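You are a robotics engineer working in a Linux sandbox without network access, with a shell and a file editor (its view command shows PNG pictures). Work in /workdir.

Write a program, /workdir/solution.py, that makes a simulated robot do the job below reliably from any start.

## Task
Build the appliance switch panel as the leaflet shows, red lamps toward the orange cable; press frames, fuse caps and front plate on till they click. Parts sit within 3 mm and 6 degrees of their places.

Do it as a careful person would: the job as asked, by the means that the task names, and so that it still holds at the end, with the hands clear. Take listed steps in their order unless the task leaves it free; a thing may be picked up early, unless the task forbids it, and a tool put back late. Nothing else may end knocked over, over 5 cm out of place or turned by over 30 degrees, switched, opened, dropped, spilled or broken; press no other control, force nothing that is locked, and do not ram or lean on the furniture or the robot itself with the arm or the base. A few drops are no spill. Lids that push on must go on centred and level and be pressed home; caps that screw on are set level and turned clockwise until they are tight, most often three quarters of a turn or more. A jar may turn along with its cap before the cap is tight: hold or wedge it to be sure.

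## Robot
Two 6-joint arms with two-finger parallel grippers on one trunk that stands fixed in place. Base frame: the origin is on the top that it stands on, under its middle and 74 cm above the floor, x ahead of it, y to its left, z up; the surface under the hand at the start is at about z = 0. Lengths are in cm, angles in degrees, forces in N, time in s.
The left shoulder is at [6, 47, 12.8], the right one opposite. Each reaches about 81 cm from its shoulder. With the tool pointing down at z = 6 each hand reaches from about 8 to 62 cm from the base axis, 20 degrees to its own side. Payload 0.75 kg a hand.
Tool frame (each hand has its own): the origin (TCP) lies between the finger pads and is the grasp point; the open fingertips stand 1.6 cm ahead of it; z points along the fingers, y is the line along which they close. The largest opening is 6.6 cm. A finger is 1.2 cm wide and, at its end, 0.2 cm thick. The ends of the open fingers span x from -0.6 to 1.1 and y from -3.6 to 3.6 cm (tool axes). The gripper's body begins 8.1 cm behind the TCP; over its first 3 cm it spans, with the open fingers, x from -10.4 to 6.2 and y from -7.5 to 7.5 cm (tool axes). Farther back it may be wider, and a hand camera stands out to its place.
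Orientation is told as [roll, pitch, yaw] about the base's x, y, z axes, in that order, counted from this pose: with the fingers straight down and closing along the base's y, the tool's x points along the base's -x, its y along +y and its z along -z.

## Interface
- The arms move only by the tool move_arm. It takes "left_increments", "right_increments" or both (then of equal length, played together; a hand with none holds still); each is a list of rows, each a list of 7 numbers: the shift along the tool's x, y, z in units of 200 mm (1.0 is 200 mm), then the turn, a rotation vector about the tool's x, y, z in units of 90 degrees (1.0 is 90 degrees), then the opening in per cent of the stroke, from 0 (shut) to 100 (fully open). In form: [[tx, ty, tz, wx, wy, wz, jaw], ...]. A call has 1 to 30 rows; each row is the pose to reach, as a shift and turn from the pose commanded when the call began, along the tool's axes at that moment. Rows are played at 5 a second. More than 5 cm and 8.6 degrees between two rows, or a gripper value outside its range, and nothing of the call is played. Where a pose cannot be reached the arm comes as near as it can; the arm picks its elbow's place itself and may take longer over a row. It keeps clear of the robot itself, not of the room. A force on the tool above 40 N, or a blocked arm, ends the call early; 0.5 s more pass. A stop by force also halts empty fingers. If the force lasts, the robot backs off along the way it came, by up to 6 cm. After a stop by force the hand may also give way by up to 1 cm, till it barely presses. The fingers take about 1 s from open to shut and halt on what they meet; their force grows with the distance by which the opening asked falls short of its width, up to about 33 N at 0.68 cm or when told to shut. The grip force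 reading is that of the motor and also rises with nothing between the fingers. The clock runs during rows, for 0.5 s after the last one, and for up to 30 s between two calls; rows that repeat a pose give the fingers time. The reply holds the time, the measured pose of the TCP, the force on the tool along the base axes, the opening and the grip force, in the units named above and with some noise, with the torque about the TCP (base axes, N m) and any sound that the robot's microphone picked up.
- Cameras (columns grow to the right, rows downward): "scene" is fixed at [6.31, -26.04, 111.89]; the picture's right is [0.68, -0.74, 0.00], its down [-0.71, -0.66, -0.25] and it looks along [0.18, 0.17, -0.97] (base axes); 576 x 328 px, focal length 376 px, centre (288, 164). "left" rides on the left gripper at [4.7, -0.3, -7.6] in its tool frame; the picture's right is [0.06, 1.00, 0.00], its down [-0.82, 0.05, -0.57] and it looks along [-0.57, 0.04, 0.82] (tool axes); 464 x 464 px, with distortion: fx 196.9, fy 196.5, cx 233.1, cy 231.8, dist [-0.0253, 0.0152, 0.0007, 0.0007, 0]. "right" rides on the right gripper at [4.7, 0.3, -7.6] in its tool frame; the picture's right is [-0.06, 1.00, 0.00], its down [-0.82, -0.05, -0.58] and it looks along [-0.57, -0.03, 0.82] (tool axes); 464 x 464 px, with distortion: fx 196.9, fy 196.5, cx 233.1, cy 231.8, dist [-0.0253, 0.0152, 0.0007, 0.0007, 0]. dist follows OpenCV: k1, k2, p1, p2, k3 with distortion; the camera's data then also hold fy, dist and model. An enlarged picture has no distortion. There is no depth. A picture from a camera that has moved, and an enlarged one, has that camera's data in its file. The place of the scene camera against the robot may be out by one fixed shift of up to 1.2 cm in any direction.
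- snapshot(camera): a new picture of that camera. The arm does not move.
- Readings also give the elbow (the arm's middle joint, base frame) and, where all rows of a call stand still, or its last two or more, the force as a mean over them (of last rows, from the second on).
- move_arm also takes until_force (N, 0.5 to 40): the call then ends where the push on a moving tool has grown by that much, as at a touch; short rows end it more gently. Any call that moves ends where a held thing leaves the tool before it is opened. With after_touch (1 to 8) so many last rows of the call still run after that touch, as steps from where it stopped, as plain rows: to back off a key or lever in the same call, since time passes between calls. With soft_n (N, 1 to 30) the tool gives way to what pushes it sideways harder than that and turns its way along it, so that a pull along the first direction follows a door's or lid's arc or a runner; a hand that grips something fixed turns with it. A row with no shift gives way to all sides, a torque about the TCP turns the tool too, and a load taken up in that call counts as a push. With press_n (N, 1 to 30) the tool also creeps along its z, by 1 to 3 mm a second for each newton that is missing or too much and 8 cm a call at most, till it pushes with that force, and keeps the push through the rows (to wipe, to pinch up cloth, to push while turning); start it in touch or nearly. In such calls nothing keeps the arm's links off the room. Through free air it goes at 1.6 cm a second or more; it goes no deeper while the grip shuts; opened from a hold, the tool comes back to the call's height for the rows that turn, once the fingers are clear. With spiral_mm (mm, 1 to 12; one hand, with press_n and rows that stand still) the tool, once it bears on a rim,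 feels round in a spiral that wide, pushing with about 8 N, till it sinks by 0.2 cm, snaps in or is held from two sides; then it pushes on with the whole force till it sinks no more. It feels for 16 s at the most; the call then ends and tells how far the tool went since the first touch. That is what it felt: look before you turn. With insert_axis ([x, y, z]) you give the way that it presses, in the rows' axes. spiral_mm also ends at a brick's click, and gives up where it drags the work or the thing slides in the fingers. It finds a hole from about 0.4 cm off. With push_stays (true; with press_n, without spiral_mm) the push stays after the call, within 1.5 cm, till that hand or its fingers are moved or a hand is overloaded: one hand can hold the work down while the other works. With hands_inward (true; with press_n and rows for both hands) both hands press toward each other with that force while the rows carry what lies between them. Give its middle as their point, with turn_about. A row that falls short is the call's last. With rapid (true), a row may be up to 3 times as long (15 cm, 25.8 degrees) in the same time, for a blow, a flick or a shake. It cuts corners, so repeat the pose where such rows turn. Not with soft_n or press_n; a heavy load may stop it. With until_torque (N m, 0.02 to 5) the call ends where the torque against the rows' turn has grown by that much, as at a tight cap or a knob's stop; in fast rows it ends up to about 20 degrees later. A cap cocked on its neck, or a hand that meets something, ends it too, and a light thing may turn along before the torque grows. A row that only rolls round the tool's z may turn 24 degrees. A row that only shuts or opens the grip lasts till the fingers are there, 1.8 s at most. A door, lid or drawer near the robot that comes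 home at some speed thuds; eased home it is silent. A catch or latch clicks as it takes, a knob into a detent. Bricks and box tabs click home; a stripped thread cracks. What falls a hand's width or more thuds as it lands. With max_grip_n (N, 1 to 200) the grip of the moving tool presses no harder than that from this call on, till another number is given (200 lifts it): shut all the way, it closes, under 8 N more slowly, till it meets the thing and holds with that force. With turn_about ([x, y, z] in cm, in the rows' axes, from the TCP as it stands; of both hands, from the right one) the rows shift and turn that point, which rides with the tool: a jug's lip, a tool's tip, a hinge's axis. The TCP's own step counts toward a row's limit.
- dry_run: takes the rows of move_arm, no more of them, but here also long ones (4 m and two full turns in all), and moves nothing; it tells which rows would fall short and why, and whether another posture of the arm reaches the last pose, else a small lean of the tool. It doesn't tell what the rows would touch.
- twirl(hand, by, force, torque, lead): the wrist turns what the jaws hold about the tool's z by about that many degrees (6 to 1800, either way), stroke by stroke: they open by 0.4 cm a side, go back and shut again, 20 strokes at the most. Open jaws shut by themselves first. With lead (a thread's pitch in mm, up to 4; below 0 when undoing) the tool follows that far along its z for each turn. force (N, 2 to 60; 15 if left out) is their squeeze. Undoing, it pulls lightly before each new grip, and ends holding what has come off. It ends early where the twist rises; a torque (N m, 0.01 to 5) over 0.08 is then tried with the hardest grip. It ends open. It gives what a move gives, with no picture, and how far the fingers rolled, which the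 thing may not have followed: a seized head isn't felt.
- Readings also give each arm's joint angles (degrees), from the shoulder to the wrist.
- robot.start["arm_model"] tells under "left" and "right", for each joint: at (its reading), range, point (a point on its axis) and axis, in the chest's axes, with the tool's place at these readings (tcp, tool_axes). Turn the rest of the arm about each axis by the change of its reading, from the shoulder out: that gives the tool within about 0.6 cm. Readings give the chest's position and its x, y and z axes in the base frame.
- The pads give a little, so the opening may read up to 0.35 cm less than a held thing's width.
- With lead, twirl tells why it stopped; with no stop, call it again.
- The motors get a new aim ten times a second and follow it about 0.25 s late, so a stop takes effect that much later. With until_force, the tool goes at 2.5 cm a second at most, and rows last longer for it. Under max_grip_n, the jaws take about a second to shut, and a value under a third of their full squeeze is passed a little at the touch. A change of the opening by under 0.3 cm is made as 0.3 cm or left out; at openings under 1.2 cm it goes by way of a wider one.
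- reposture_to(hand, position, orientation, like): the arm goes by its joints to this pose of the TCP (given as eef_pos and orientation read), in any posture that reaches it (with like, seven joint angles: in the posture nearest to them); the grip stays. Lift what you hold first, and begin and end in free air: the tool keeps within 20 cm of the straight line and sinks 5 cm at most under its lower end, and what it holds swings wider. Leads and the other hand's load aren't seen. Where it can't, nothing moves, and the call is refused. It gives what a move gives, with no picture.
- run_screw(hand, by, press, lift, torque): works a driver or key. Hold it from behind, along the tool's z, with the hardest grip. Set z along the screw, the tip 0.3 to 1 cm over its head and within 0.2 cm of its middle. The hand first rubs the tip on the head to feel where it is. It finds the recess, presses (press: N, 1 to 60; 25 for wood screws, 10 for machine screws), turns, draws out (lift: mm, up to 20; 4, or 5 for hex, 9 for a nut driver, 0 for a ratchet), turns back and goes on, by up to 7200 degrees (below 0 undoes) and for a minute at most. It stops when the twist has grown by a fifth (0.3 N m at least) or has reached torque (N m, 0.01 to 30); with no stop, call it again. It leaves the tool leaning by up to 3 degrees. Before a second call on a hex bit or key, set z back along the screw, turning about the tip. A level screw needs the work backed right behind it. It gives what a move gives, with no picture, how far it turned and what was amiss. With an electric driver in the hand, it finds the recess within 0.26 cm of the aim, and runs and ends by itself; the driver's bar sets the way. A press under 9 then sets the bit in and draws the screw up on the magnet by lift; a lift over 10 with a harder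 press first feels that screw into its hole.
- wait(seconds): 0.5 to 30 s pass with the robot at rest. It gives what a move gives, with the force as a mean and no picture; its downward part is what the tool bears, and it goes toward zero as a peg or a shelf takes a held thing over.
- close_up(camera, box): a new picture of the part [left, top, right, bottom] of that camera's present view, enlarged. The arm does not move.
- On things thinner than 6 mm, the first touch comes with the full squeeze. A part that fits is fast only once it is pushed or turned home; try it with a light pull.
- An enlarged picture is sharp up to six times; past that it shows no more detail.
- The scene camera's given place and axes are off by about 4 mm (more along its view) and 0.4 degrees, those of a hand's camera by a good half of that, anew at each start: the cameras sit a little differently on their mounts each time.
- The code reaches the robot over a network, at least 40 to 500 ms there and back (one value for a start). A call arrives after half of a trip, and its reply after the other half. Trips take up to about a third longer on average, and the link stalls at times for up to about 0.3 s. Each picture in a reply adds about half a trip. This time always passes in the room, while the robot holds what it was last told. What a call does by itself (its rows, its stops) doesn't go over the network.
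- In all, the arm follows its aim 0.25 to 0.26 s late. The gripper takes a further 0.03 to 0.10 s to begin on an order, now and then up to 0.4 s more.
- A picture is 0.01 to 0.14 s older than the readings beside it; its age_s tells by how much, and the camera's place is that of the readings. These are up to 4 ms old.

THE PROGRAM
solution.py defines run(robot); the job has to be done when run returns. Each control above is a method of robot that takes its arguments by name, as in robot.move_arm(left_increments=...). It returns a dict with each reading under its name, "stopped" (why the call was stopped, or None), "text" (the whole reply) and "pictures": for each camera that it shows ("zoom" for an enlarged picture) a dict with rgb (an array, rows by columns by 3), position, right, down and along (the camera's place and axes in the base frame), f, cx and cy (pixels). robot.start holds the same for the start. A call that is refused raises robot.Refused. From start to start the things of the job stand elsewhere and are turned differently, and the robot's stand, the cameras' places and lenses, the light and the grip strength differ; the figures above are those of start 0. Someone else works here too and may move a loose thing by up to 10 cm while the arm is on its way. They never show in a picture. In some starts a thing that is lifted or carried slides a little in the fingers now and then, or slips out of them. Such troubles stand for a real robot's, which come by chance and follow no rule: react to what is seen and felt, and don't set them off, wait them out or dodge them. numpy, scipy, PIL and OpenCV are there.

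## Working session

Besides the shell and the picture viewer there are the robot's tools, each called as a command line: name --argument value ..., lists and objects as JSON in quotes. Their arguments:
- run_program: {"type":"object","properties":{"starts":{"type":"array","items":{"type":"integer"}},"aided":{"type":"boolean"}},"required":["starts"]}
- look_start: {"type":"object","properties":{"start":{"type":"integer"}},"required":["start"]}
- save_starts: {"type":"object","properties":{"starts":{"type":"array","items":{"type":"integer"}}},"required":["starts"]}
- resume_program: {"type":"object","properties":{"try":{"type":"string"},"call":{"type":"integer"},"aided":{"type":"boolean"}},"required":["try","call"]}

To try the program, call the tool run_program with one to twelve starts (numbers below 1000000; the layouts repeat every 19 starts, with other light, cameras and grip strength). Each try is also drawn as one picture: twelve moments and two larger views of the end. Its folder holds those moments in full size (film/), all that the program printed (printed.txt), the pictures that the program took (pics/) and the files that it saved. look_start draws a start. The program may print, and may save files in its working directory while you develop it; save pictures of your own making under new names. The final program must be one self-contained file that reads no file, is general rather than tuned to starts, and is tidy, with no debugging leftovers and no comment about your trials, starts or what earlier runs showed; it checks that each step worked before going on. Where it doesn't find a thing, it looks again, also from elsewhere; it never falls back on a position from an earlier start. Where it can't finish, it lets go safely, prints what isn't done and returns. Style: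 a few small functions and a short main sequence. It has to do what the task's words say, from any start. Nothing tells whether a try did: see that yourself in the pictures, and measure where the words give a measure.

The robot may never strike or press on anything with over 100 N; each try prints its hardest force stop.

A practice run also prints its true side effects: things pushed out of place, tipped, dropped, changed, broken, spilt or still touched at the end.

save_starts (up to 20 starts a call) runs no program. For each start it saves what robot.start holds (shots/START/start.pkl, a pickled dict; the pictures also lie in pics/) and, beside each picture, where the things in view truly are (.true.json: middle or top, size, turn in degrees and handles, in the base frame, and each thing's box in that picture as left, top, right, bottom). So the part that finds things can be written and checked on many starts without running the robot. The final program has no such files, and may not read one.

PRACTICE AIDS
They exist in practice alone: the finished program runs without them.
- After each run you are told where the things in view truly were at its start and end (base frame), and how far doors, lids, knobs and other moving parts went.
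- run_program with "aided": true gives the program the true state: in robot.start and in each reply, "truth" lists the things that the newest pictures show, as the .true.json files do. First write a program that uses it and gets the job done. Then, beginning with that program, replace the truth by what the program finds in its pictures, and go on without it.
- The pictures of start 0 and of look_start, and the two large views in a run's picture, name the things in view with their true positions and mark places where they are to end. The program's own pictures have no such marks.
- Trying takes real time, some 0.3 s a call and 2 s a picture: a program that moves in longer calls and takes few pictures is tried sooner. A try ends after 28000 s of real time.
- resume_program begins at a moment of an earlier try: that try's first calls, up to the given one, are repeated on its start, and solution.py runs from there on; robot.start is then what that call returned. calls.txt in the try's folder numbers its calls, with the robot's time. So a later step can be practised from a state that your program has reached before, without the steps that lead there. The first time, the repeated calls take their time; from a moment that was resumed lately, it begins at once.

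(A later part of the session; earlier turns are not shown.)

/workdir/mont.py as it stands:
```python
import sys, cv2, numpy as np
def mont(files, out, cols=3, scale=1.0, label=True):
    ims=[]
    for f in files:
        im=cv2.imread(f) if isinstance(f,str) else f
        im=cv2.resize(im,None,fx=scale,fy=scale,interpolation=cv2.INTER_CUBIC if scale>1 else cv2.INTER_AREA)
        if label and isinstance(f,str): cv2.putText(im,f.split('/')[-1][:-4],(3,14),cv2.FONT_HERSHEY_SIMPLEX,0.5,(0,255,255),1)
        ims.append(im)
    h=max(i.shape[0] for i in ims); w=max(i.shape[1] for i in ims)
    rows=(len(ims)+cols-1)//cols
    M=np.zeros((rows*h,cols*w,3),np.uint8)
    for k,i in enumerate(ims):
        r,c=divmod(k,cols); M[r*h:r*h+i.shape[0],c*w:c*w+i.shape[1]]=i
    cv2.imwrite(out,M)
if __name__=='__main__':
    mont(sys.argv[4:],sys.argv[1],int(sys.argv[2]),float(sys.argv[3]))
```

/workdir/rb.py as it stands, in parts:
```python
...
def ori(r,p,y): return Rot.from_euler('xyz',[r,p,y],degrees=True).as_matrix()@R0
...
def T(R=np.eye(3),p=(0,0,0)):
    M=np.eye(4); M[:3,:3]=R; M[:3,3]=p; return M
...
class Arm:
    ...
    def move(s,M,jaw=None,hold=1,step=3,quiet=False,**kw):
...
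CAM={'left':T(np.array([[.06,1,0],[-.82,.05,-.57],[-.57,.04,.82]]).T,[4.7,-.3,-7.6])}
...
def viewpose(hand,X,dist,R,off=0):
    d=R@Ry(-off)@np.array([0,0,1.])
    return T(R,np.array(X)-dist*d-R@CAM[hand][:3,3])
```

```bash
mkdir -p /workdir/src; cd /workdir; cat > src/a_geom.py <<'EOF'
import cv2
import numpy as np
from scipy.spatial import ConvexHull
from scipy.spatial.transform import Rotation

inv, norm = np.linalg.inv, np.linalg.norm


# ---------------------------------------------------------------- poses (4 x 4, cm and degrees)

def shift(x=0.0, y=0.0, z=0.0):
    pose = np.eye(4)
    pose[:3, 3] = x, y, z
    return pose


def turn(x=0.0, y=0.0, z=0.0):
    """The turn by a rotation vector."""
    pose = np.eye(4)
    pose[:3, :3] = cv2.Rodrigues(np.radians([float(x), float(y), float(z)]))[0]
    return pose


def twist(v):
    """The pose for six numbers: a shift, then a rotation vector."""
    return shift(*v[:3]) @ turn(*v[3:])


def untwist(pose):
    return np.r_[pose[:3, 3], Rotation.from_matrix(pose[:3, :3]).as_rotvec(degrees=True)]


def apply(pose, points):
    return np.asarray(points, float) @ pose[:3, :3].T + pose[:3, 3]


def heading(pose):
    return np.degrees(np.arctan2(pose[1, 0], pose[0, 0]))


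def angle(a, b):
    return np.degrees(np.arccos(np.clip(np.dot(a, b) / norm(a) / norm(b), -1, 1)))


def wrap(degrees, period=360):
    return (degrees + period / 2) % period - period / 2


DOWN = turn(y=180)


# ---------------------------------------------------------------- shapes made of convex solids

class Solid:
    """A convex body with its faces, its edges and the brightness that it may show."""

    def __init__(self, points, paint):
        self.points, self.paint = np.array(points, float), paint
        hull = ConvexHull(self.points)
        faces = hull.equations
        self.planes = faces[np.unique(faces.round(4) + 0.0, axis=0, return_index=True)[1]]
        edges = {tuple(sorted(np.delete(corners, k)))
                 for face, corners, around in zip(faces, hull.simplices, hull.neighbors)
                 for k in range(3) if face[:3] @ faces[around[k], :3] < 0.9999}
        self.edges = self.points[np.array(sorted(edges))]


def block(x, y, z, paint):
    """A cuboid; a single number is a width about zero, a pair is a span."""
    spans = [(-s / 2, s / 2) if np.isscalar(s) else s for s in (x, y, z)]
    return Solid([(a, b, c) for a in spans[0] for b in spans[1] for c in spans[2]], paint)


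def rod(profile, paint, x=0.0, y=0.0, sides=20):
    """A round body about the z axis from (radius, height) pairs."""
    around = np.arange(sides) * 2 * np.pi / sides
    return Solid([(x + r * np.cos(a), y + r * np.sin(a), z) for r, z in profile for a in around], paint)


def grid(length, width, z, xs, ys, paint):
    """A flat sheet with a window at each pair of the spans xs and ys."""
    x_cuts = [-length / 2, *np.ravel(xs), length / 2]
    y_cuts = [-width / 2, *np.ravel(ys), width / 2]
    return ([block(span, width, z, paint) for span in zip(x_cuts[::2], x_cuts[1::2])] +
            [block(row, span, z, paint) for row in xs for span in zip(y_cuts[::2], y_cuts[1::2])])
EOF
cat > src/c_vision.py <<'EOF'
# ---------------------------------------------------------------- fitting shapes to pictures

class Picture:
    """An undistorted picture and the pose of its camera."""

    def __init__(self, shot, pose):
        self.rgb = shot["rgb"].astype(np.float32) / 255
        self.f, self.centre, self.pose = shot["f"], np.array([shot["cx"], shot["cy"]]), pose
        self.size = np.array(self.rgb.shape[1::-1])
        self.soft = {}

    def project(self, points):
        seen = apply(inv(self.pose), points)
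        return self.f * seen[..., :2] / np.maximum(seen[..., 2:], 0.1) + self.centre

    def rays(self, pixels):
        pixels = np.asarray(pixels, float)
        flat = np.concatenate([(pixels - self.centre) / self.f, np.ones(pixels.shape[:-1] + (1,))], -1)
        return flat @ self.pose[:3, :3].T

    def on_level(self, pixels, z):
        rays = self.rays(pixels)
        return self.pose[:3, 3] + rays * ((z - self.pose[2, 3]) / rays[..., 2:])

    def holds(self, pixels, margin=0):
        return np.all((pixels >= margin) & (pixels <= self.size - margin), -1)

    def colours(self, pixels, blur=0.8):
        if blur not in self.soft:
            self.soft[blur] = cv2.GaussianBlur(self.rgb, (0, 0), blur)
        at = (np.asarray(pixels) - 0.5).astype(np.float32)
        flat = at.reshape(-1, at.shape[-2] if at.ndim > 2 else 1, 2)
        got = cv2.remap(self.soft[blur], flat[..., 0], flat[..., 1], cv2.INTER_LINEAR, borderMode=cv2.BORDER_REPLICATE)
        return got.reshape(at.shape[:-1] + (3,))


def cast(scene, eye, rays):
    """Follows rays into (solid, pose) pairs: depth, number of the solid (-1: none) and face normal."""
    depth, which, normal = np.full(len(rays), 1e4), np.full(len(rays), -1), np.zeros((len(rays), 3))
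    unit = rays / norm(rays, axis=1)[:, None]
    for number, (solid, pose) in enumerate(scene):
        corners = apply(pose, solid.points) - eye
        middle = corners.mean(0)
        near = np.flatnonzero(middle @ middle - (unit @ middle) ** 2 <= ((corners - middle) ** 2).sum(1).max())
        facing = solid.planes[:, :3] @ pose[:3, :3].T
        slope = rays[near] @ facing.T
        reach = -(facing @ (eye - pose[:3, 3]) + solid.planes[:, 3]) / np.where(slope == 0, 1e-9, slope)
        entry = np.where(slope < 0, reach, -1e9)
        enter, leave = entry.max(1), np.where(slope >= 0, reach, 1e9).min(1)
        hit = (enter < leave) & (enter > 0) & (enter < depth[near])
        depth[near[hit]], which[near[hit]], normal[near[hit]] = enter[hit], number, facing[entry[hit].argmax(1)]
    return depth, which, normal


def placed(shape, pose):
    return [(solid, pose) for solid in shape]


def outline(picture, shape, pose, others=(), step=5.0):
    """Points on the edges of a shape that the picture shows, their tangents, and which side is brighter."""
    edges = np.concatenate([solid.edges for solid in shape])
    ends = picture.project(apply(pose, edges))
    lengths = np.minimum(norm(ends[:, 1] - ends[:, 0], axis=1), 1500)
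    marks = np.arange(step / 2, lengths.sum(), step)
    on = np.searchsorted(np.cumsum(lengths), marks)
    share = (np.cumsum(lengths)[on] - marks) / lengths[on]
    tangents = edges[on, 1] - edges[on, 0]
    points = edges[on, 0] + tangents * share[:, None]
    tangents = tangents / norm(tangents, axis=1)[:, None]
    inside = picture.holds(picture.project(apply(pose, points)), 5)
    points, tangents = points[inside], tangents[inside]
    pixels, across = edge_pixels(picture, pose, points, tangents)
    scene = placed(shape, pose) + list(others)
    offsets = np.array([0, -1.2, 1.2, -5, 5])[:, None, None] * across
    depth, which, normal = (a.reshape(5, len(points), *a.shape[1:]) for a in
                            cast(scene, picture.pose[:3, 3], picture.rays(pixels + offsets).reshape(-1, 3)))
    own = apply(inv(picture.pose) @ pose, points)[:, 2]
    hidden = (depth[0] < own - 0.06) | ((which[3:] >= len(shape)) & (depth[3:] < own - 0.5)).any(0)
    paints = [solid.paint for solid, _ in scene] + ["any"]
    kind = np.array([paints.index(p) for p in paints])[which]
    crease = (normal[1] * normal[2]).sum(1) < 0.85
    border = (kind[1] != kind[2]) | (np.abs(depth[1] - depth[2]) > 0.35)
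    mine = ((which[1:3] >= 0) & (which[1:3] < len(shape))).any(0)
    shade = np.array([SHADES[p] for p in paints])[which]
    shade = shade * np.where((which >= 0) & (normal[..., 2] < 0.6), 0.6, 1)[..., None] ** [1, 0.3]
    side = np.where(shade[2, :, 0] > 0.8 * shade[1, :, 1], 1, np.where(shade[1, :, 0] > 0.8 * shade[2, :, 1], -1, 0))
    side = np.where(kind[1] == kind[2], 0, side)
    weight = np.where(kind[1] == kind[2], np.where(shade[1, :, 1] < 0.3, 0.0, 0.4), 1.0)
    keep = ~hidden & mine & (crease | border) & (weight > 0)
    return points[keep], tangents[keep], side[keep], weight[keep]


def edge_pixels(picture, pose, points, tangents):
    pixels = picture.project(apply(pose, points))
    along = picture.project(apply(pose, points + 0.01 * tangents)) - pixels
    along /= norm(along, axis=-1)[..., None] + 1e-12
    return pixels, along[..., ::-1] * [1, -1]


def contrast(picture, pixels, across, side, offsets, blur):
    """How much of an edge of the expected kind lies at each offset from each point."""
    along = across[:, None, ::-1] * [1, -1]
    line = pixels[:, None] + offsets[None, :, None] * across[:, None]
    change = sum(picture.colours(line + k * along + blur * across[:, None], blur) -
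                 picture.colours(line + k * along - blur * across[:, None], blur) for k in (-1.5, 1.5)) / 2
    light = change.mean(-1)
    tint = norm(change - light[..., None], axis=-1)
    return np.where(side[:, None] * light < -0.005, 0.3 * tint, np.hypot(light, 1.2 * tint))


def slide(picture, pose, edges, reach):
    """The shift across the line of sight, up to reach cm, that lays the most edges on edges."""
    points, tangents, side, weight = edges
    pixels, across = edge_pixels(picture, pose, points, tangents)
    distance = np.median(apply(inv(picture.pose) @ pose, points)[:, 2])
    span = reach * picture.f / distance
    step = max(1.0, round(span / 20))
    count = int(1.5 * span / step) + 2
    seen = contrast(picture, pixels, across, side, np.arange(-count, count + 1) * step, 0.8 * step)
    seen = weight[:, None] * seen / (seen + 0.08)
    steps = np.arange(-int(span / step), int(span / step) + 1)
    moves = np.stack(np.meshgrid(steps, steps), -1).reshape(-1, 2)
    votes = np.take_along_axis(seen, np.rint(across @ moves.T).astype(int) + count, 1).sum(0)
    best = moves[np.argmax(votes * (1 - 0.05 * (moves ** 2).sum(1) / max(1, steps[-1]) ** 2))] * step
    return shift(*picture.pose[:3, :2] @ best * distance / picture.f) @ pose


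def matches(picture, pose, edges, window):
    """For each edge point: its pixel, its normal, the offset of the edge that is seen, and a weight."""
    points, tangents, side, weight = edges
    pixels, across = edge_pixels(picture, pose, points, tangents)
    step = max(0.5, window / 10)
    offsets = np.arange(-np.ceil(window / step) - 1, np.ceil(window / step) + 2) * step
    seen = contrast(picture, pixels, across, side, offsets, 0.8 if window < 6 else 1.2)
    before, at, after = seen[:, :-2], seen[:, 1:-1], seen[:, 2:]
    peaks = np.where((at >= before) & (at > after), at * np.exp(-(offsets[1:-1] / window) ** 2), 0)
    best = peaks.argmax(1)[:, None]
    before, at, after, peak = (np.take_along_axis(a, best, 1)[:, 0] for a in (before, at, after, peaks))
    found = offsets[best[:, 0] + 1] + step * 0.5 * (after - before) / np.maximum(2 * at - before - after, 1e-6)
    return pixels, across, found, weight * (peak > 0.008) * at ** 2 / (at ** 2 + 0.04 ** 2)


class Fit:
    """The pose of a shape refined on its edges in some pictures.

    spread is how far the guess may be out along and about the shape's own axes, reach how far to search.
    The result has the pose, the share of the edges that were seen, and the doubt that is left in each axis."""

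    def __init__(self, pictures, shape, guess, others=(), spread=(1, 1, 1, 5, 5, 5), reach=0.0, step=5.0):
        self.pose, self.share, self.count, self.doubt = guess, 0.0, 0, np.array(spread, float)
        prior = np.diag(1 / np.square(self.doubt))
        for rounds, windows in enumerate(((9, 7, 5, 4), (3, 2.5, 2, 2))):
            views = [(p, outline(p, shape, self.pose, others, step)) for p in pictures]
            views = [view for view in views if len(view[1][0]) >= 8]
            if not views:
                return
            if reach and not rounds:
                self.pose = slide(views[0][0], self.pose, views[0][1], reach)
            for window in windows:
                self.improve(views, window, guess, prior)

    def improve(self, views, window, guess, prior):
        slopes, gaps, weights, wanted = [], [], [], 0
        for picture, edges in views:
            pixels, across, found, weight = matches(picture, self.pose, edges, window)
            moved = np.array([picture.project(apply(self.pose @ nudge, edges[0])) for nudge in NUDGES])
            slopes.append(((moved - pixels) * across).sum(-1).T / 1e-3)
            gaps.append(found)
            weights.append(weight)
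            wanted += edges[3].sum()
        slopes, gaps, weights = np.concatenate(slopes), np.concatenate(gaps), np.concatenate(weights)
        change, off = np.zeros(6), untwist(inv(guess) @ self.pose)
        for scale in (0.8, 0.5, 0.35, 0.35):
            trust = weights / (1 + ((gaps - slopes @ change) / (scale * window)) ** 2) ** 2
            pull = slopes.T * trust / (0.6 * window) ** 2
            change = np.linalg.solve(pull @ slopes + prior, pull @ gaps - prior @ off)
        self.pose = self.pose @ twist(change)
        self.share = weights[np.abs(gaps - slopes @ change) < 1.3].sum() / wanted
        self.count, self.doubt = len(gaps), np.sqrt(np.diag(inv(pull @ slopes + prior)))


NUDGES = [twist(v) for v in np.eye(6) * 1e-3]
EOF
cat > dev.py <<'EOF'
import sys, glob, json, pickle, time
import cv2, numpy as np
np.set_printoptions(precision=2,suppress=True,linewidth=200)
def load(parts=None):
    g={}
    for f in sorted(glob.glob('/workdir/src/*.py')):
        if parts and f.split('/')[-1][0] not in parts: continue
        exec(compile(open(f).read(),f,'exec'),g)
    return g
def shot(path):
    j=json.load(open(path[:-4]+'.json')); j['rgb']=cv2.imread(path)[:,:,::-1].copy()
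    return j
def campose(j):
    M=np.eye(4); R=np.array([j['right'],j['down'],j['along']]).T
    u,_,vt=np.linalg.svd(R); M[:3,:3]=u@vt; M[:3,3]=j['position']; return M
def draw(g,pic,items,others=(),scale=1,step=5):
    im=np.ascontiguousarray((pic.rgb[:,:,::-1]*255).astype(np.uint8))
    if scale!=1: im=cv2.resize(im,None,fx=scale,fy=scale,interpolation=cv2.INTER_CUBIC)
    for shape,pose in items:
        e=g['outline'](pic,shape,pose,others,step)
        if not len(e[0]): continue
        px,ac,found,w=g['matches'](pic,pose,e,2)
        for p,f,ww in zip(px,found,w):
            c=(0,255,0) if abs(f)<1.3 and ww>0.1 else (0,0,255)
            cv2.circle(im,tuple(np.rint((p*scale-0.5)*16).astype(int).tolist()),16,c,-1,cv2.LINE_AA,4)
    return im
EOF
cat > /tmp/dims.py <<'EOF'
import sys; sys.path.insert(0,'/workdir')
from dev import *
from mont import mont
g=load('ac'); globals().update(g)
SH=dict(any=(0.15,0.75),white=(.7,.95),black=(0.02,.22),grey=(.4,.65),brass=(.2,.9),brown=(.12,.3),wood=(.3,.7),steel=(.2,.95),yellow=(.4,.7),red=(.2,.5),hole=(0,.2),green=(.15,.4),blue=(.1,.4))
g['SHADES']=SH
def switch(d):
    return [block(d['bl'],d['bw'],(0,d['f0']),'black'),block(5.0,d['fw'],(d['f0'],d['f1']),'white'),block(d['tl'],d['tw'],(d['f1'],d['t1']),'yellow'),
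      block((d['l0'],d['l1']),d['lw'],(d['t1'],d['lz']),'red'),
      Solid([(x,y*d['rw']/2,z) for y in(-1,1) for x,z in((d['r0'],d['t1']-.1),(d['r1'],d['t1']-.1),(d['r0'],d['rz0']),(d['r1'],d['rz1']))],'yellow')]
def holder(d):
    return [block(d['bl'],d['bw'],(0,d['f0']),'black'),block(5.0,d['fw'],(d['f0'],d['f1']),'white'),block(d['tl'],d['tw'],(d['f1'],d['t1']),'white'),
      rod([(d['cr'],d['t1']),(d['cr'],d['cz'])],'brass')]
def windows(d,n=4): return [((k-1.5)*d['pitch']-d['ww']/2,(k-1.5)*d['pitch']+d['ww']/2) for k in range(4)]
def frame(d):
    h=d['hw']/2; ys=windows(d)
    s=grid(d['w'],2*(d['hy']-h),(0,d['t']),[(-d['wl']/2,d['wl']/2)],ys,'grey')
    for sg in(-1,1):
        s+=[block(d['w'],sorted((sg*(d['hy']+h),sg*6.7)),(0,d['t']),'grey')]+[block(x,(sg*d['hy']-h,sg*d['hy']+h),(0,d['t']),'grey') for x in((-d['w']/2,-h),(h,d['w']/2))]
    return s
def box(d):
    return [block(21,21,(-d['h']-d['bt'],-d['h']),'brown'),block(d['ix'],d['iy'],(-d['h'],-d['dp']),'white')]+grid(d['x'],d['y'],(-d['h'],0),[(-d['ix']/2,d['ix']/2)],[(-d['iy']/2,d['iy']/2)],'white')+[rod([(d['pr'],0),(d['pr'],d['p1']),(d['pt'],d['p2'])],'brass',a*d['px'],b*d['py'],12) for a in(-1,1) for b in(-1,1)]
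def plate(d):
    return grid(14.6,d['y'],(-d['t'],0),[(s*d['px']-d['wl']/2,s*d['px']+d['wl']/2) for s in(-1,1)],windows(d),'steel')+grid(14.6,d['y'],(-d['h'],-d['t']),[(-7.1,7.1)],[(-7.1,7.1)],'steel')
def solve(name,make,d,groups,pose0,run='006_start5',reach=1.5,fixed=()):
    pics=[[Picture(shot(f'/workdir/runs/{run}/pics/{n:03d}_zoom.png'),None) for n in gr] for gr in groups]
    poses=[]
    for gr,ps,p0 in zip(groups,pics,pose0):
        C=campose(shot(f'/workdir/runs/{run}/pics/{gr[0]:03d}_zoom.png'))
        for p in ps: p.pose=C
        P=p0
        for r in (reach,.4): P=Fit(ps[:1],make(d),P,reach=r).pose
        poses.append(P)
    keys=[k for k in d if k not in fixed]
    for it,win in enumerate((12,12,9,9,6,6,4,4,3,3,2,2,2)):
        sh=make(d); A=[];b=[];W=[]
        shs=[make({**d,k:d[k]+1e-3}) for k in keys]
        E0=np.concatenate([s.edges for s in sh]); Es=[np.concatenate([s.edges for s in x]) for x in shs]
        for gi,(ps,P) in enumerate(zip(pics,poses)):
            for p in ps:
                e=outline(p,sh,P,(),4)
                if len(e[0])<5: continue
                px,ac,found,w=matches(p,P,e,win)
                v=E0[:,1]-E0[:,0]; t=np.clip(((e[0][:,None]-E0[None,:,0])*v).sum(-1)/(v*v).sum(-1),0,1)
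                dist=norm(E0[None,:,0]+t[...,None]*v-e[0][:,None],axis=-1); j=dist.argmin(1); t=t[np.arange(len(j)),j][:,None]
                J=np.zeros((len(px),len(keys)+6*len(poses)))
                for k,E in enumerate(Es):
                    J[:,k]=((p.project(apply(P,E[j,0]*(1-t)+E[j,1]*t))-px)*ac).sum(1)/1e-3
                for k,nd in enumerate(NUDGES):
                    J[:,len(keys)+6*gi+k]=((p.project(apply(P@nd,e[0]))-px)*ac).sum(1)/1e-3
                A.append(J);b.append(found);W.append(w)
        A=np.concatenate(A);b=np.concatenate(b);W=np.concatenate(W); x=np.zeros(A.shape[1])
        reg=np.diag([300.]*len(keys)+[1.]*(6*len(poses)))
        for sc in(.8,.5,.4,.4):
            w=W/(1+((b-A@x)/(sc*win))**2)**2
            x=np.linalg.solve((A.T*w)@A+reg,(A.T*w)@b)
        for k,key in enumerate(keys): d[key]+=x[k]
        poses=[P@twist(x[len(keys)+6*i:len(keys)+6*i+6]) for i,P in enumerate(poses)]
    print(name,{k:round(float(v),3) for k,v in d.items()},'rms',np.sqrt((w*b*b).sum()/w.sum()).round(2))
    for P,p0 in zip(poses,pose0): print('   ',untwist(inv(p0)@P))
    mont([draw(g,p,[(make(d),P)]) for ps,P in zip(pics,poses) for p in ps],f'/workdir/pics/fit_{name}.png',4,0.8)
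if __name__=='__main__':
    solve('switch',switch,dict(bl=3.9,bw=2.1,f0=2.0,f1=2.25,fw=2.5,tl=3.2,tw=2.1,t1=3.45,l0=.9,l1=1.45,lw=1.3,lz=3.6,r0=-1.5,r1=.7,rw=1.9,rz0=3.5,rz1=3.7),[(48,49),(52,53),(55,56),(59,60),(62,63)],[shift(23.1,31.4,1.2)@turn(z=89)]*5)
    solve('holder',holder,dict(bl=3.9,bw=2.1,f0=2.0,f1=2.25,fw=2.5,tl=3.2,tw=2.1,t1=3.5,cr=.55,cz=4.1),[(67,68),(71,72,73),(75,76),(81,82)],[shift(33.9,-14.6,1.2)@turn(z=1)]*4)
    solve('frame',frame,dict(w=5.7,t=.6,hy=6.1,hw=.6,wl=4.1,ww=2.3,pitch=2.52),[(30,31,32),(35,36,37),(39,40,41),(44,45,46),(30,),(35,),(39,)],[shift(36.7,27,2)]*4+[shift(45.5,27,2)]*3)
    solve('box',box,dict(h=3.8,bt=1.5,ix=13,iy=10.6,dp=3.5,x=14,y=14,pr=.25,p1=.7,pt=.12,p2=1.0,px=3,py=6.1),[(4,5,6),(8,9,10,11),(14,15,16,17),(19,20,21,22),(25,26,27,28)],[shift(34.5,6,6.5)]*5)
    solve('plate',plate,dict(y=14.6,t=.3,h=1.3,px=3,wl=3.5,ww=2.3,pitch=2.52),[(85,86,87),(90,91,92),(94,95,96),(99,100,101)],[shift(45.5,-27.5,4.5)]*4)
EOF
time python3 /tmp/dims.py
```

```text
switch {'bl': 3.922, 'bw': 2.178, 'f0': 2.115, 'f1': 2.374, 'fw': 2.47, 'tl': 3.161, 'tw': 2.009, 't1': 3.458, 'l0': 0.869, 'l1': 1.411, 'lw': 1.223, 'lz': 3.675, 'r0': -1.581, 'r1': 0.705, 'rw': 1.757, 'rz0': 3.459, 'rz1': 3.634} rms 0.29
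    [-1.2   0.55  0.41  0.8   2.84  0.05]
    [ 0.08  0.25 -0.56 -3.25  0.37 -0.63]
    [-1.19  0.04  0.18 -0.74  3.33  0.7 ]
    [-0.85 -1.08  0.63 -1.7   8.1   1.42]
    [-1.04 -0.7   0.22 -1.89  2.71  1.41]
holder {'bl': 3.946, 'bw': 2.106, 'f0': 2.18, 'f1': 2.433, 'fw': 2.454, 'tl': 3.177, 'tw': 1.984, 't1': 3.626, 'cr': 0.526, 'cz': 4.006} rms 0.28
    [-0.51  0.95  0.54  2.42  0.92 -1.41]
    [-1.32  0.33 -0.26  1.92  2.85 -1.06]
    [ 0.23  0.11  0.75  2.06  0.32 -2.57]
    [-0.6   0.44  0.54  2.71  0.82 -1.66]
frame {'w': 5.699, 't': 0.0, 'hy': 6.062, 'hw': 0.625, 'wl': 4.123, 'ww': 2.315, 'pitch': 2.545} rms 0.23
    [-0.3  -0.95  0.77 -2.78 -0.27 -0.09]
    [ 0.07 -0.67  0.64 -2.14  0.67  0.31]
    [-0.15 -0.59  0.66 -3.24 -0.4  -0.33]
    [ 0.74 -0.3   1.19 -2.24 -1.54  1.67]
    [-0.29 -0.96  0.81 -2.81 -0.68 -0.09]
    [ 0.3  -0.62  0.65 -2.11 -8.61  0.43]
    [-0.12 -0.63  0.72 -3.28  0.03 -0.36]
box {'h': 4.085, 'bt': 1.5, 'ix': 13.053, 'iy': 10.021, 'dp': 3.355, 'x': 13.927, 'y': 14.057, 'pr': 0.163, 'p1': 0.62, 'pt': -0.117, 'p2': 0.827, 'px': 2.892, 'py': 5.898} rms 0.25
    [ 0.18 -0.75  0.95 -0.76  0.97 -1.37]
    [-0.29 -0.6  -0.37 -2.62  0.62  0.55]
    [-1.02 -0.26 -0.28 -3.66  0.45 -0.18]
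    [-0.58  0.18 -1.38 -1.51  1.87 -0.38]
    [ 0.04 -0.71  1.54  1.71 -2.32 -1.24]
plate {'y': 14.572, 't': -0.0, 'h': 1.308, 'px': 3.008, 'wl': 3.402, 'ww': 2.193, 'pitch': 2.534} rms 0.29
    [-0.2   0.9   0.31  2.49 -0.54 -1.08]
    [-0.92  0.52 -0.17  2.67  1.09 -0.93]
    [ 0.48 -0.16  0.66  1.91 -0.51 -2.4 ]
    [ 0.64 -0.93  0.35  1.24  0.14 -2.69]
real	0m28.077s
user	0m36.228s
sys	0m0.488s
```

```bash
cd /workdir; python3 - <<'EOF'
import cv2, numpy as np
a=cv2.imread('pics/fit_box.png'); b=cv2.imread('pics/fit_holder.png'); c=cv2.imread('pics/fit_frame.png')
h=371
cv2.imwrite('pics/m.png',np.vstack([a[h:3*h],b[:2*h],c[2*h:3*h]]))
EOF
```

```text
(no output)
```

View /workdir/pics/m.png

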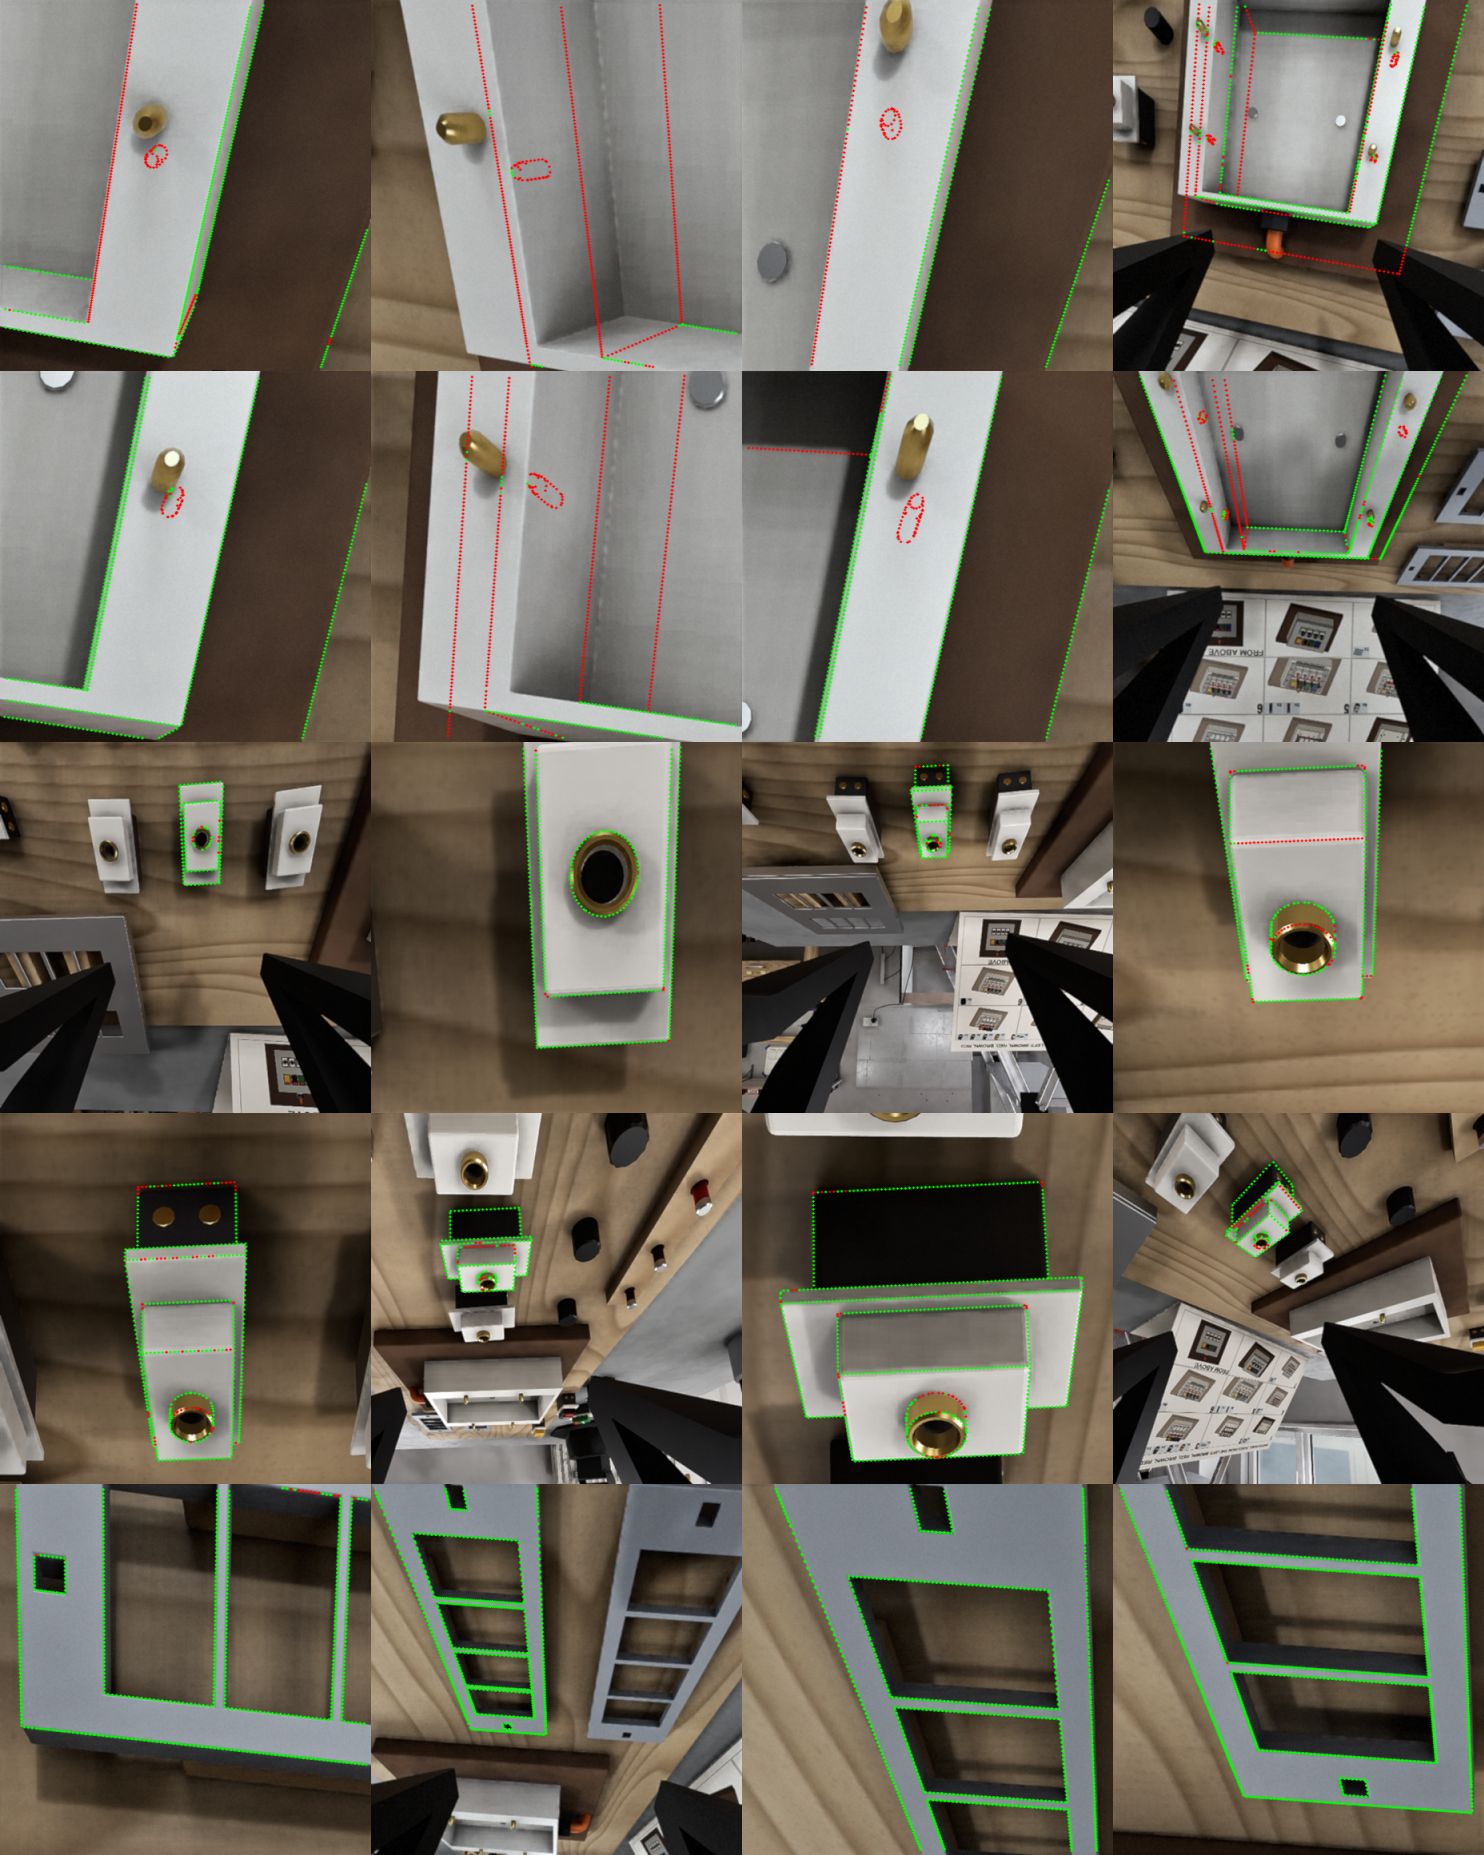

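```bash
cd /workdir; cat > /tmp/boxpts.py <<'EOF'
import sys; sys.path.insert(0,'/workdir'); sys.path.insert(0,'/tmp')
from dims import *
from scipy.optimize import least_squares
G={4:0,5:0,6:0,9:1,10:1,11:1,15:2,16:2,17:2,20:3,21:3,22:3,25:4}
obs=[('pin',1,1,5,148,153),('pin',1,-1,6,118,250),('pin',1,1,9,181,154),('pin',1,-1,10,88,160),('pin',-1,1,11,190,17),('pin',1,1,15,214,109),('pin',1,-1,16,119,93),('pin',-1,1,17,224,63),('pin',1,1,20,236,135),('pin',1,-1,21,134,143),('pin',-1,1,22,264,72),
('o',1,1,5,374,298),('o',1,1,9,216,445),('o',1,1,15,227,443),('o',1,1,20,217,338),('o',1,-1,6,294,421),('o',1,-1,10,121,441),('o',1,-1,16,59,411),('o',1,-1,21,148,356),
('i',1,1,5,268,399),('i',1,1,9,108,402),('i',1,1,15,107,398),('i',1,1,20,117,315),('i',1,-1,6,337,325),('i',1,-1,10,208,430),('i',1,-1,16,175,400),('i',1,-1,21,257,339),
('b',1,1,5,203,411),('b',1,1,20,96,196),('b',1,-1,6,326,264),('b',1,-1,10,317,395),('b',1,-1,21,280,219),('br',1,1,20,268,375),('br',1,-1,21,88,391),
('o',-1,-1,4,24,176),('i',-1,-1,4,41,146),('o',-1,-1,25,122,249),('o',1,-1,25,310,256),('i',-1,1,25,39,29),('i',1,1,25,382,46),('i',-1,-1,25,122,231),('i',1,-1,25,309,238)]
pics={}
for n in G:
    s=shot(f'/workdir/runs/006_start5/pics/{n:03d}_zoom.png'); pics[n]=Picture(s,campose(shot(f'/workdir/runs/006_start5/pics/{min(k for k in G if G[k]==G[n]):03d}_zoom.png')))
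def res(x):
    px,pz,ox,oy,ix,iy,dp,h,b=x[:9]; r=[]
    D=dict(pin=(px,6.06,pz),o=(ox,oy,0),i=(ix,iy,0),b=(ix,iy,-dp),br=(b,b,-h))
    for k,a,c,n,u,v in obs:
        P=shift(34.5,6,6.5)@twist(x[9+6*G[n]:15+6*G[n]])
        r+=list(pics[n].project(apply(P,np.array(D[k])*[a,c,1]))-[u,v])
    return np.array(r)
s=least_squares(res,np.r_[3,1,7,7,6.5,5.3,3.5,3.8,10.5,np.zeros(30)],loss='soft_l1')
print(s.x[:9]); print(s.x[9:].reshape(5,6)); print(np.abs(s.fun).max(),s.fun.std())
px,pz,ox,oy,ix,iy,dp,h,b=s.x[:9]
solve('box',box,dict(h=h,bt=1.5,ix=2*ix,iy=2*iy,dp=dp,x=2*ox,y=2*oy,pr=.25,p1=pz-.3,pt=.12,p2=pz,px=px,py=6.06),[(4,5,6),(8,9,10,11),(14,15,16,17),(19,20,21,22),(25,26,27,28)],[shift(34.5,6,6.5)@twist(s.x[9+6*i:15+6*i]) for i in range(5)],reach=.1,fixed=('py',))
EOF
python3 /tmp/boxpts.py; python3 - <<'EOF'
import cv2, numpy as np
a=cv2.imread('pics/fit_box.png'); h=371
cv2.imwrite('pics/m.png',np.vstack([a[h:3*h],a[4*h:5*h]]))
EOF
```

```text
[3.01 0.93 7.32 7.31 6.9  5.41 3.21 1.16 9.17]
[[-1.5  -0.66  0.17 -2.22  0.98 -1.32]
 [-1.15 -0.76  0.83 -2.73 -0.48  0.57]
 [-1.26 -0.65  0.82 -3.04  0.03 -0.22]
 [-2.   -0.66 -0.15 -1.51  1.34 -0.3 ]
 [-0.99 -0.64  0.86 -2.08  0.28  0.91]]
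6.8394052542654435 1.0372793940882146
box {'h': 1.746, 'bt': 1.5, 'ix': 13.811, 'iy': 10.727, 'dp': 3.208, 'x': 14.624, 'y': 14.6, 'pr': 0.25, 'p1': 0.677, 'pt': 0.119, 'p2': 0.89, 'px': 3.003, 'py': 6.06} rms 0.28
    [ 0.02 -0.01  0.08  0.    0.07 -0.04]
    [-0.03  0.11  0.34  0.98  0.55  0.01]
    [ 0.03 -0.    0.15  0.65  0.21 -0.  ]
    [-0.03  0.03  0.13 -0.11  0.36 -0.15]
    [-0.    0.06  0.04 -0.78  0.06 -0.12]
```

View /workdir/pics/m.png

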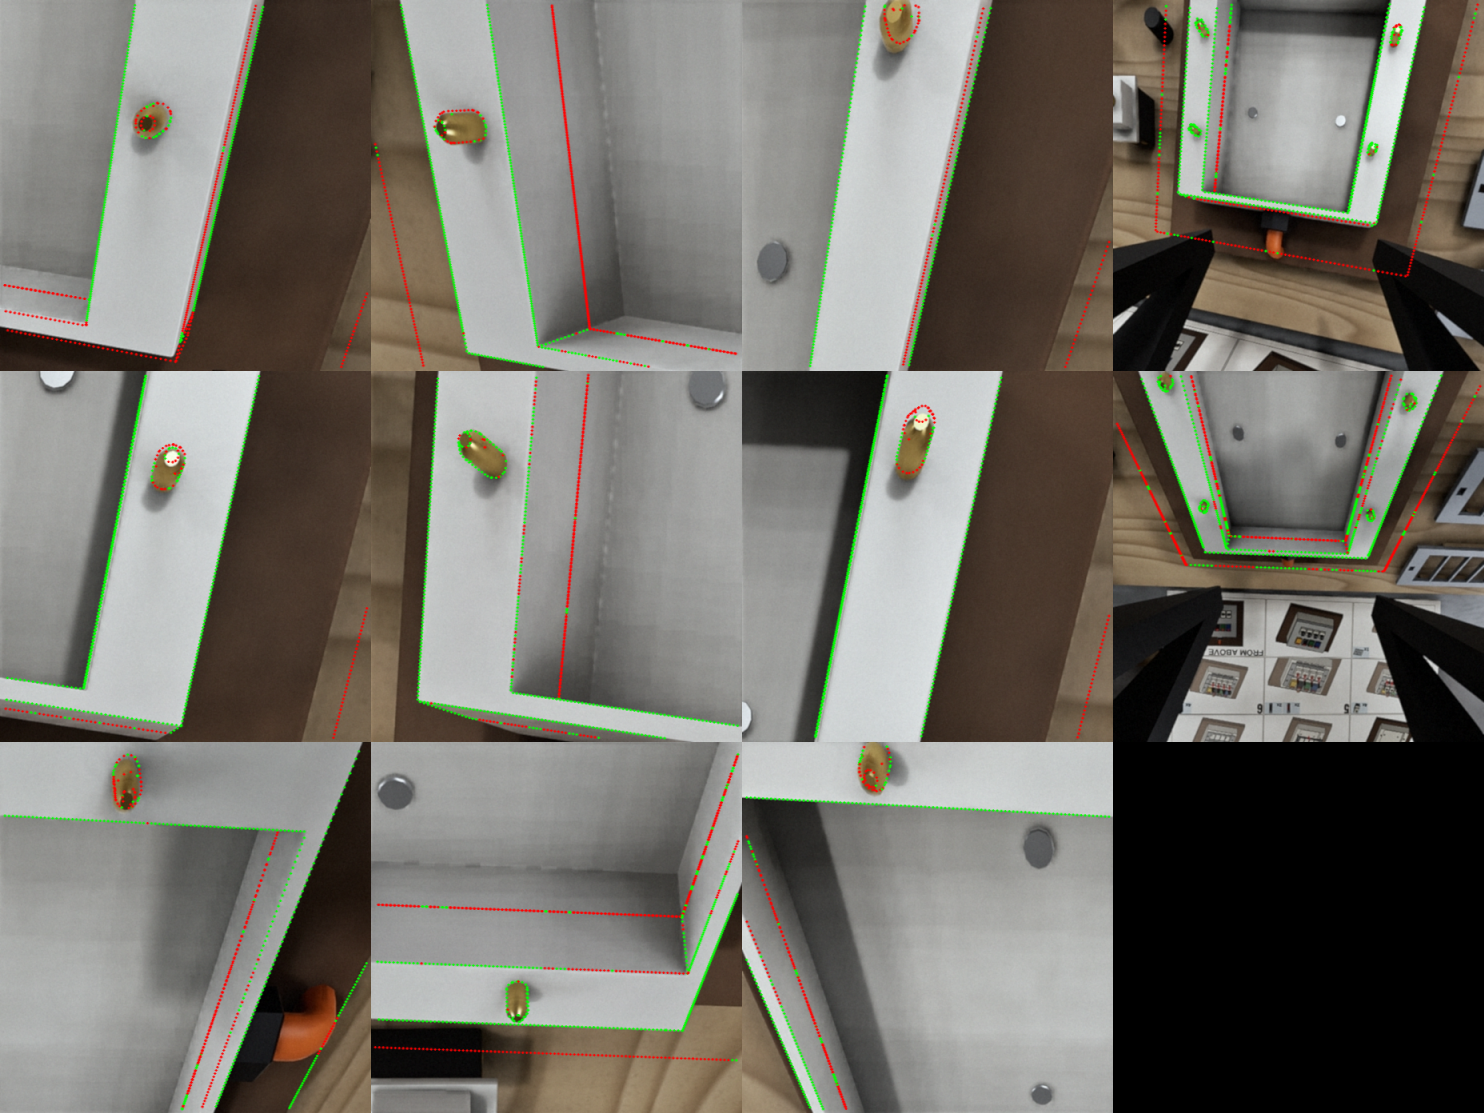

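```bash
cd /workdir; cat > solution.py <<'EOF'
import sys; sys.path.insert(0,'/workdir')
from rb import *
def run(robot):
    L=Arm(robot,'left'); R=Arm(robot,'right')
    q=dict(quiet=True)
    R.move(T(ori(0,0,0),[30,-25,25]),**q)
    L.move(T(ori(0,0,0),[28,10,17]),**q)
    for jaw in (100,50,15,0):
        L.move(L.pose(),jaw=jaw,hold=6,**q); print(L.last['left_opening'])
        robot.close_up(camera='left',box=[0,0,464,464]); robot.close_up(camera='left',box=[133,130,333,330])
    robot.close_up(camera='left',box=[193,170,273,250])
    for yaw,roll,jaw in ((0,0,15),(90,0,15),(45,0,50),(-90,0,100)):
        L.move(T(ori(0,0,yaw),[28,8,17]),jaw=jaw,hold=6,**q)
        B=(L.pose()@[0,0,-1,1])[:3]
        M=viewpose('right',B,21,ori(0,-80,90),0)
        R.move(M,**q)
        for X,h in((B+[0,0,4],12),(B,4)):
            c=np.linalg.inv(R.pose()@CAM['right'])@np.r_[X,1]
            u=233.1+196.9*c[0]/c[2]; v=231.8+196.5*c[1]/c[2]; hh=max(196.9*h/c[2],38)
            robot.close_up(camera='right',box=[int(np.clip(b,0,464)) for b in (u-hh,v-hh,u+hh,v+hh)])
        print(L.last['left_eef_pos'],L.last['left_orientation'],L.last['left_opening'])
EOF
```

```text
(no output)
```

run_program --starts '[15]'

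```text
start 15: the program ran to its end; ended at 37 s after 31 calls; force stops 0; side effects: none; picture: runs/008_start15/film.png
truly, at the start (base frame, cm): fridge switch module middle [16.7, 3.8, 1.9], turned 12.0 degrees; fuse module middle [30.5, -31.3, 3.3], turned 37.0 degrees; cartridge fuse middle [23.0, -10.1, 2.5], turned -90.0 degrees; hood switch module middle [26.4, 22.2, 3.1], turned 88.0 degrees; fuse module middle [35.2, -11.8, 3.3], turned 88.0 degrees; cartridge fuse middle [23.0, -17.3, 2.5], turned -90.0 degrees; washer switch module middle [15.8, 31.5, 1.9], turned -116.0 degrees; fuse module middle [34.3, -20.2, 3.3], turned -92.0 degrees; cartridge fuse middle [23.0, -13.7, 2.5], turned -90.0 degrees; hob switch module middle [16.4, 22.6, 1.9], turned 157.0 degrees; fuse module middle [33.9, -25.8, 3.3], turned -95.0 degrees; cartridge fuse middle [23.0, -20.9, 2.5], turned -90.0 degrees; grid frame middle [45.5, 27.0, 2.3], turned -90.0 degrees; grid frame middle [36.7, 27.0, 2.3], turned -90.0 degrees; fuse cap middle [27.7, -9.0, 2.1], turned -90.0 degrees; fuse cap middle [27.7, -14.2, 2.1], turned -90.0 degrees
truly, at the end (base frame, cm): fridge switch module middle [16.7, 3.8, 1.9], turned 12.0 degrees; fuse module middle [30.5, -31.3, 3.3], turned 37.0 degrees; hood switch module middle [26.4, 22.2, 3.1], turned 88.0 degrees; fuse module middle [35.2, -11.8, 3.3], turned 88.0 degrees; washer switch module middle [15.8, 31.5, 1.9], turned -116.0 degrees; fuse module middle [34.3, -20.2, 3.3], turned -92.0 degrees; hob switch module middle [16.4, 22.6, 1.9], turned 157.0 degrees; fuse module middle [33.9, -25.8, 3.3], turned -95.0 degrees; grid frame middle [45.5, 27.0, 2.3], turned -90.0 degrees; grid frame middle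 [36.7, 27.0, 2.3], turned -90.0 degrees; fuse cap middle [27.7, -9.0, 2.1], turned -90.0 degrees; fuse cap middle [27.7, -24.6, 2.1], turned -90.0 degrees; front plate middle [45.5, -27.5, 3.9], turned -90.0 degrees; switch box middle [34.5, 6.0, 4.3], turned -90.0 degrees; switch kit board middle [35.5, 6.0, 2.1], turned -90.0 degrees; switch leaflet middle [62.5, 6.0, 13.3], turned -90.0 degrees
6.6
3.3
1.0
0.0
[27.79, 8.35, 17.57] [-0.5, -0.4, 0.2] 1.0
[28.12, 7.85, 17.09] [-0.1, 0.1, 89.9] 1.0
[28.08, 7.88, 16.94] [-0.1, 0.1, 45.1] 3.3
[27.99, 8.08, 16.91] [-0.3, 0.4, -89.8] 6.6
```

```bash
cd /workdir; python3 mont.py pics/m.png 4 1.0 $(ls runs/008_start15/pics/*zoom.png | sed -n '1p;5p;7p;2p;6p;9p;10,15p')
```

```text
(no output)
```

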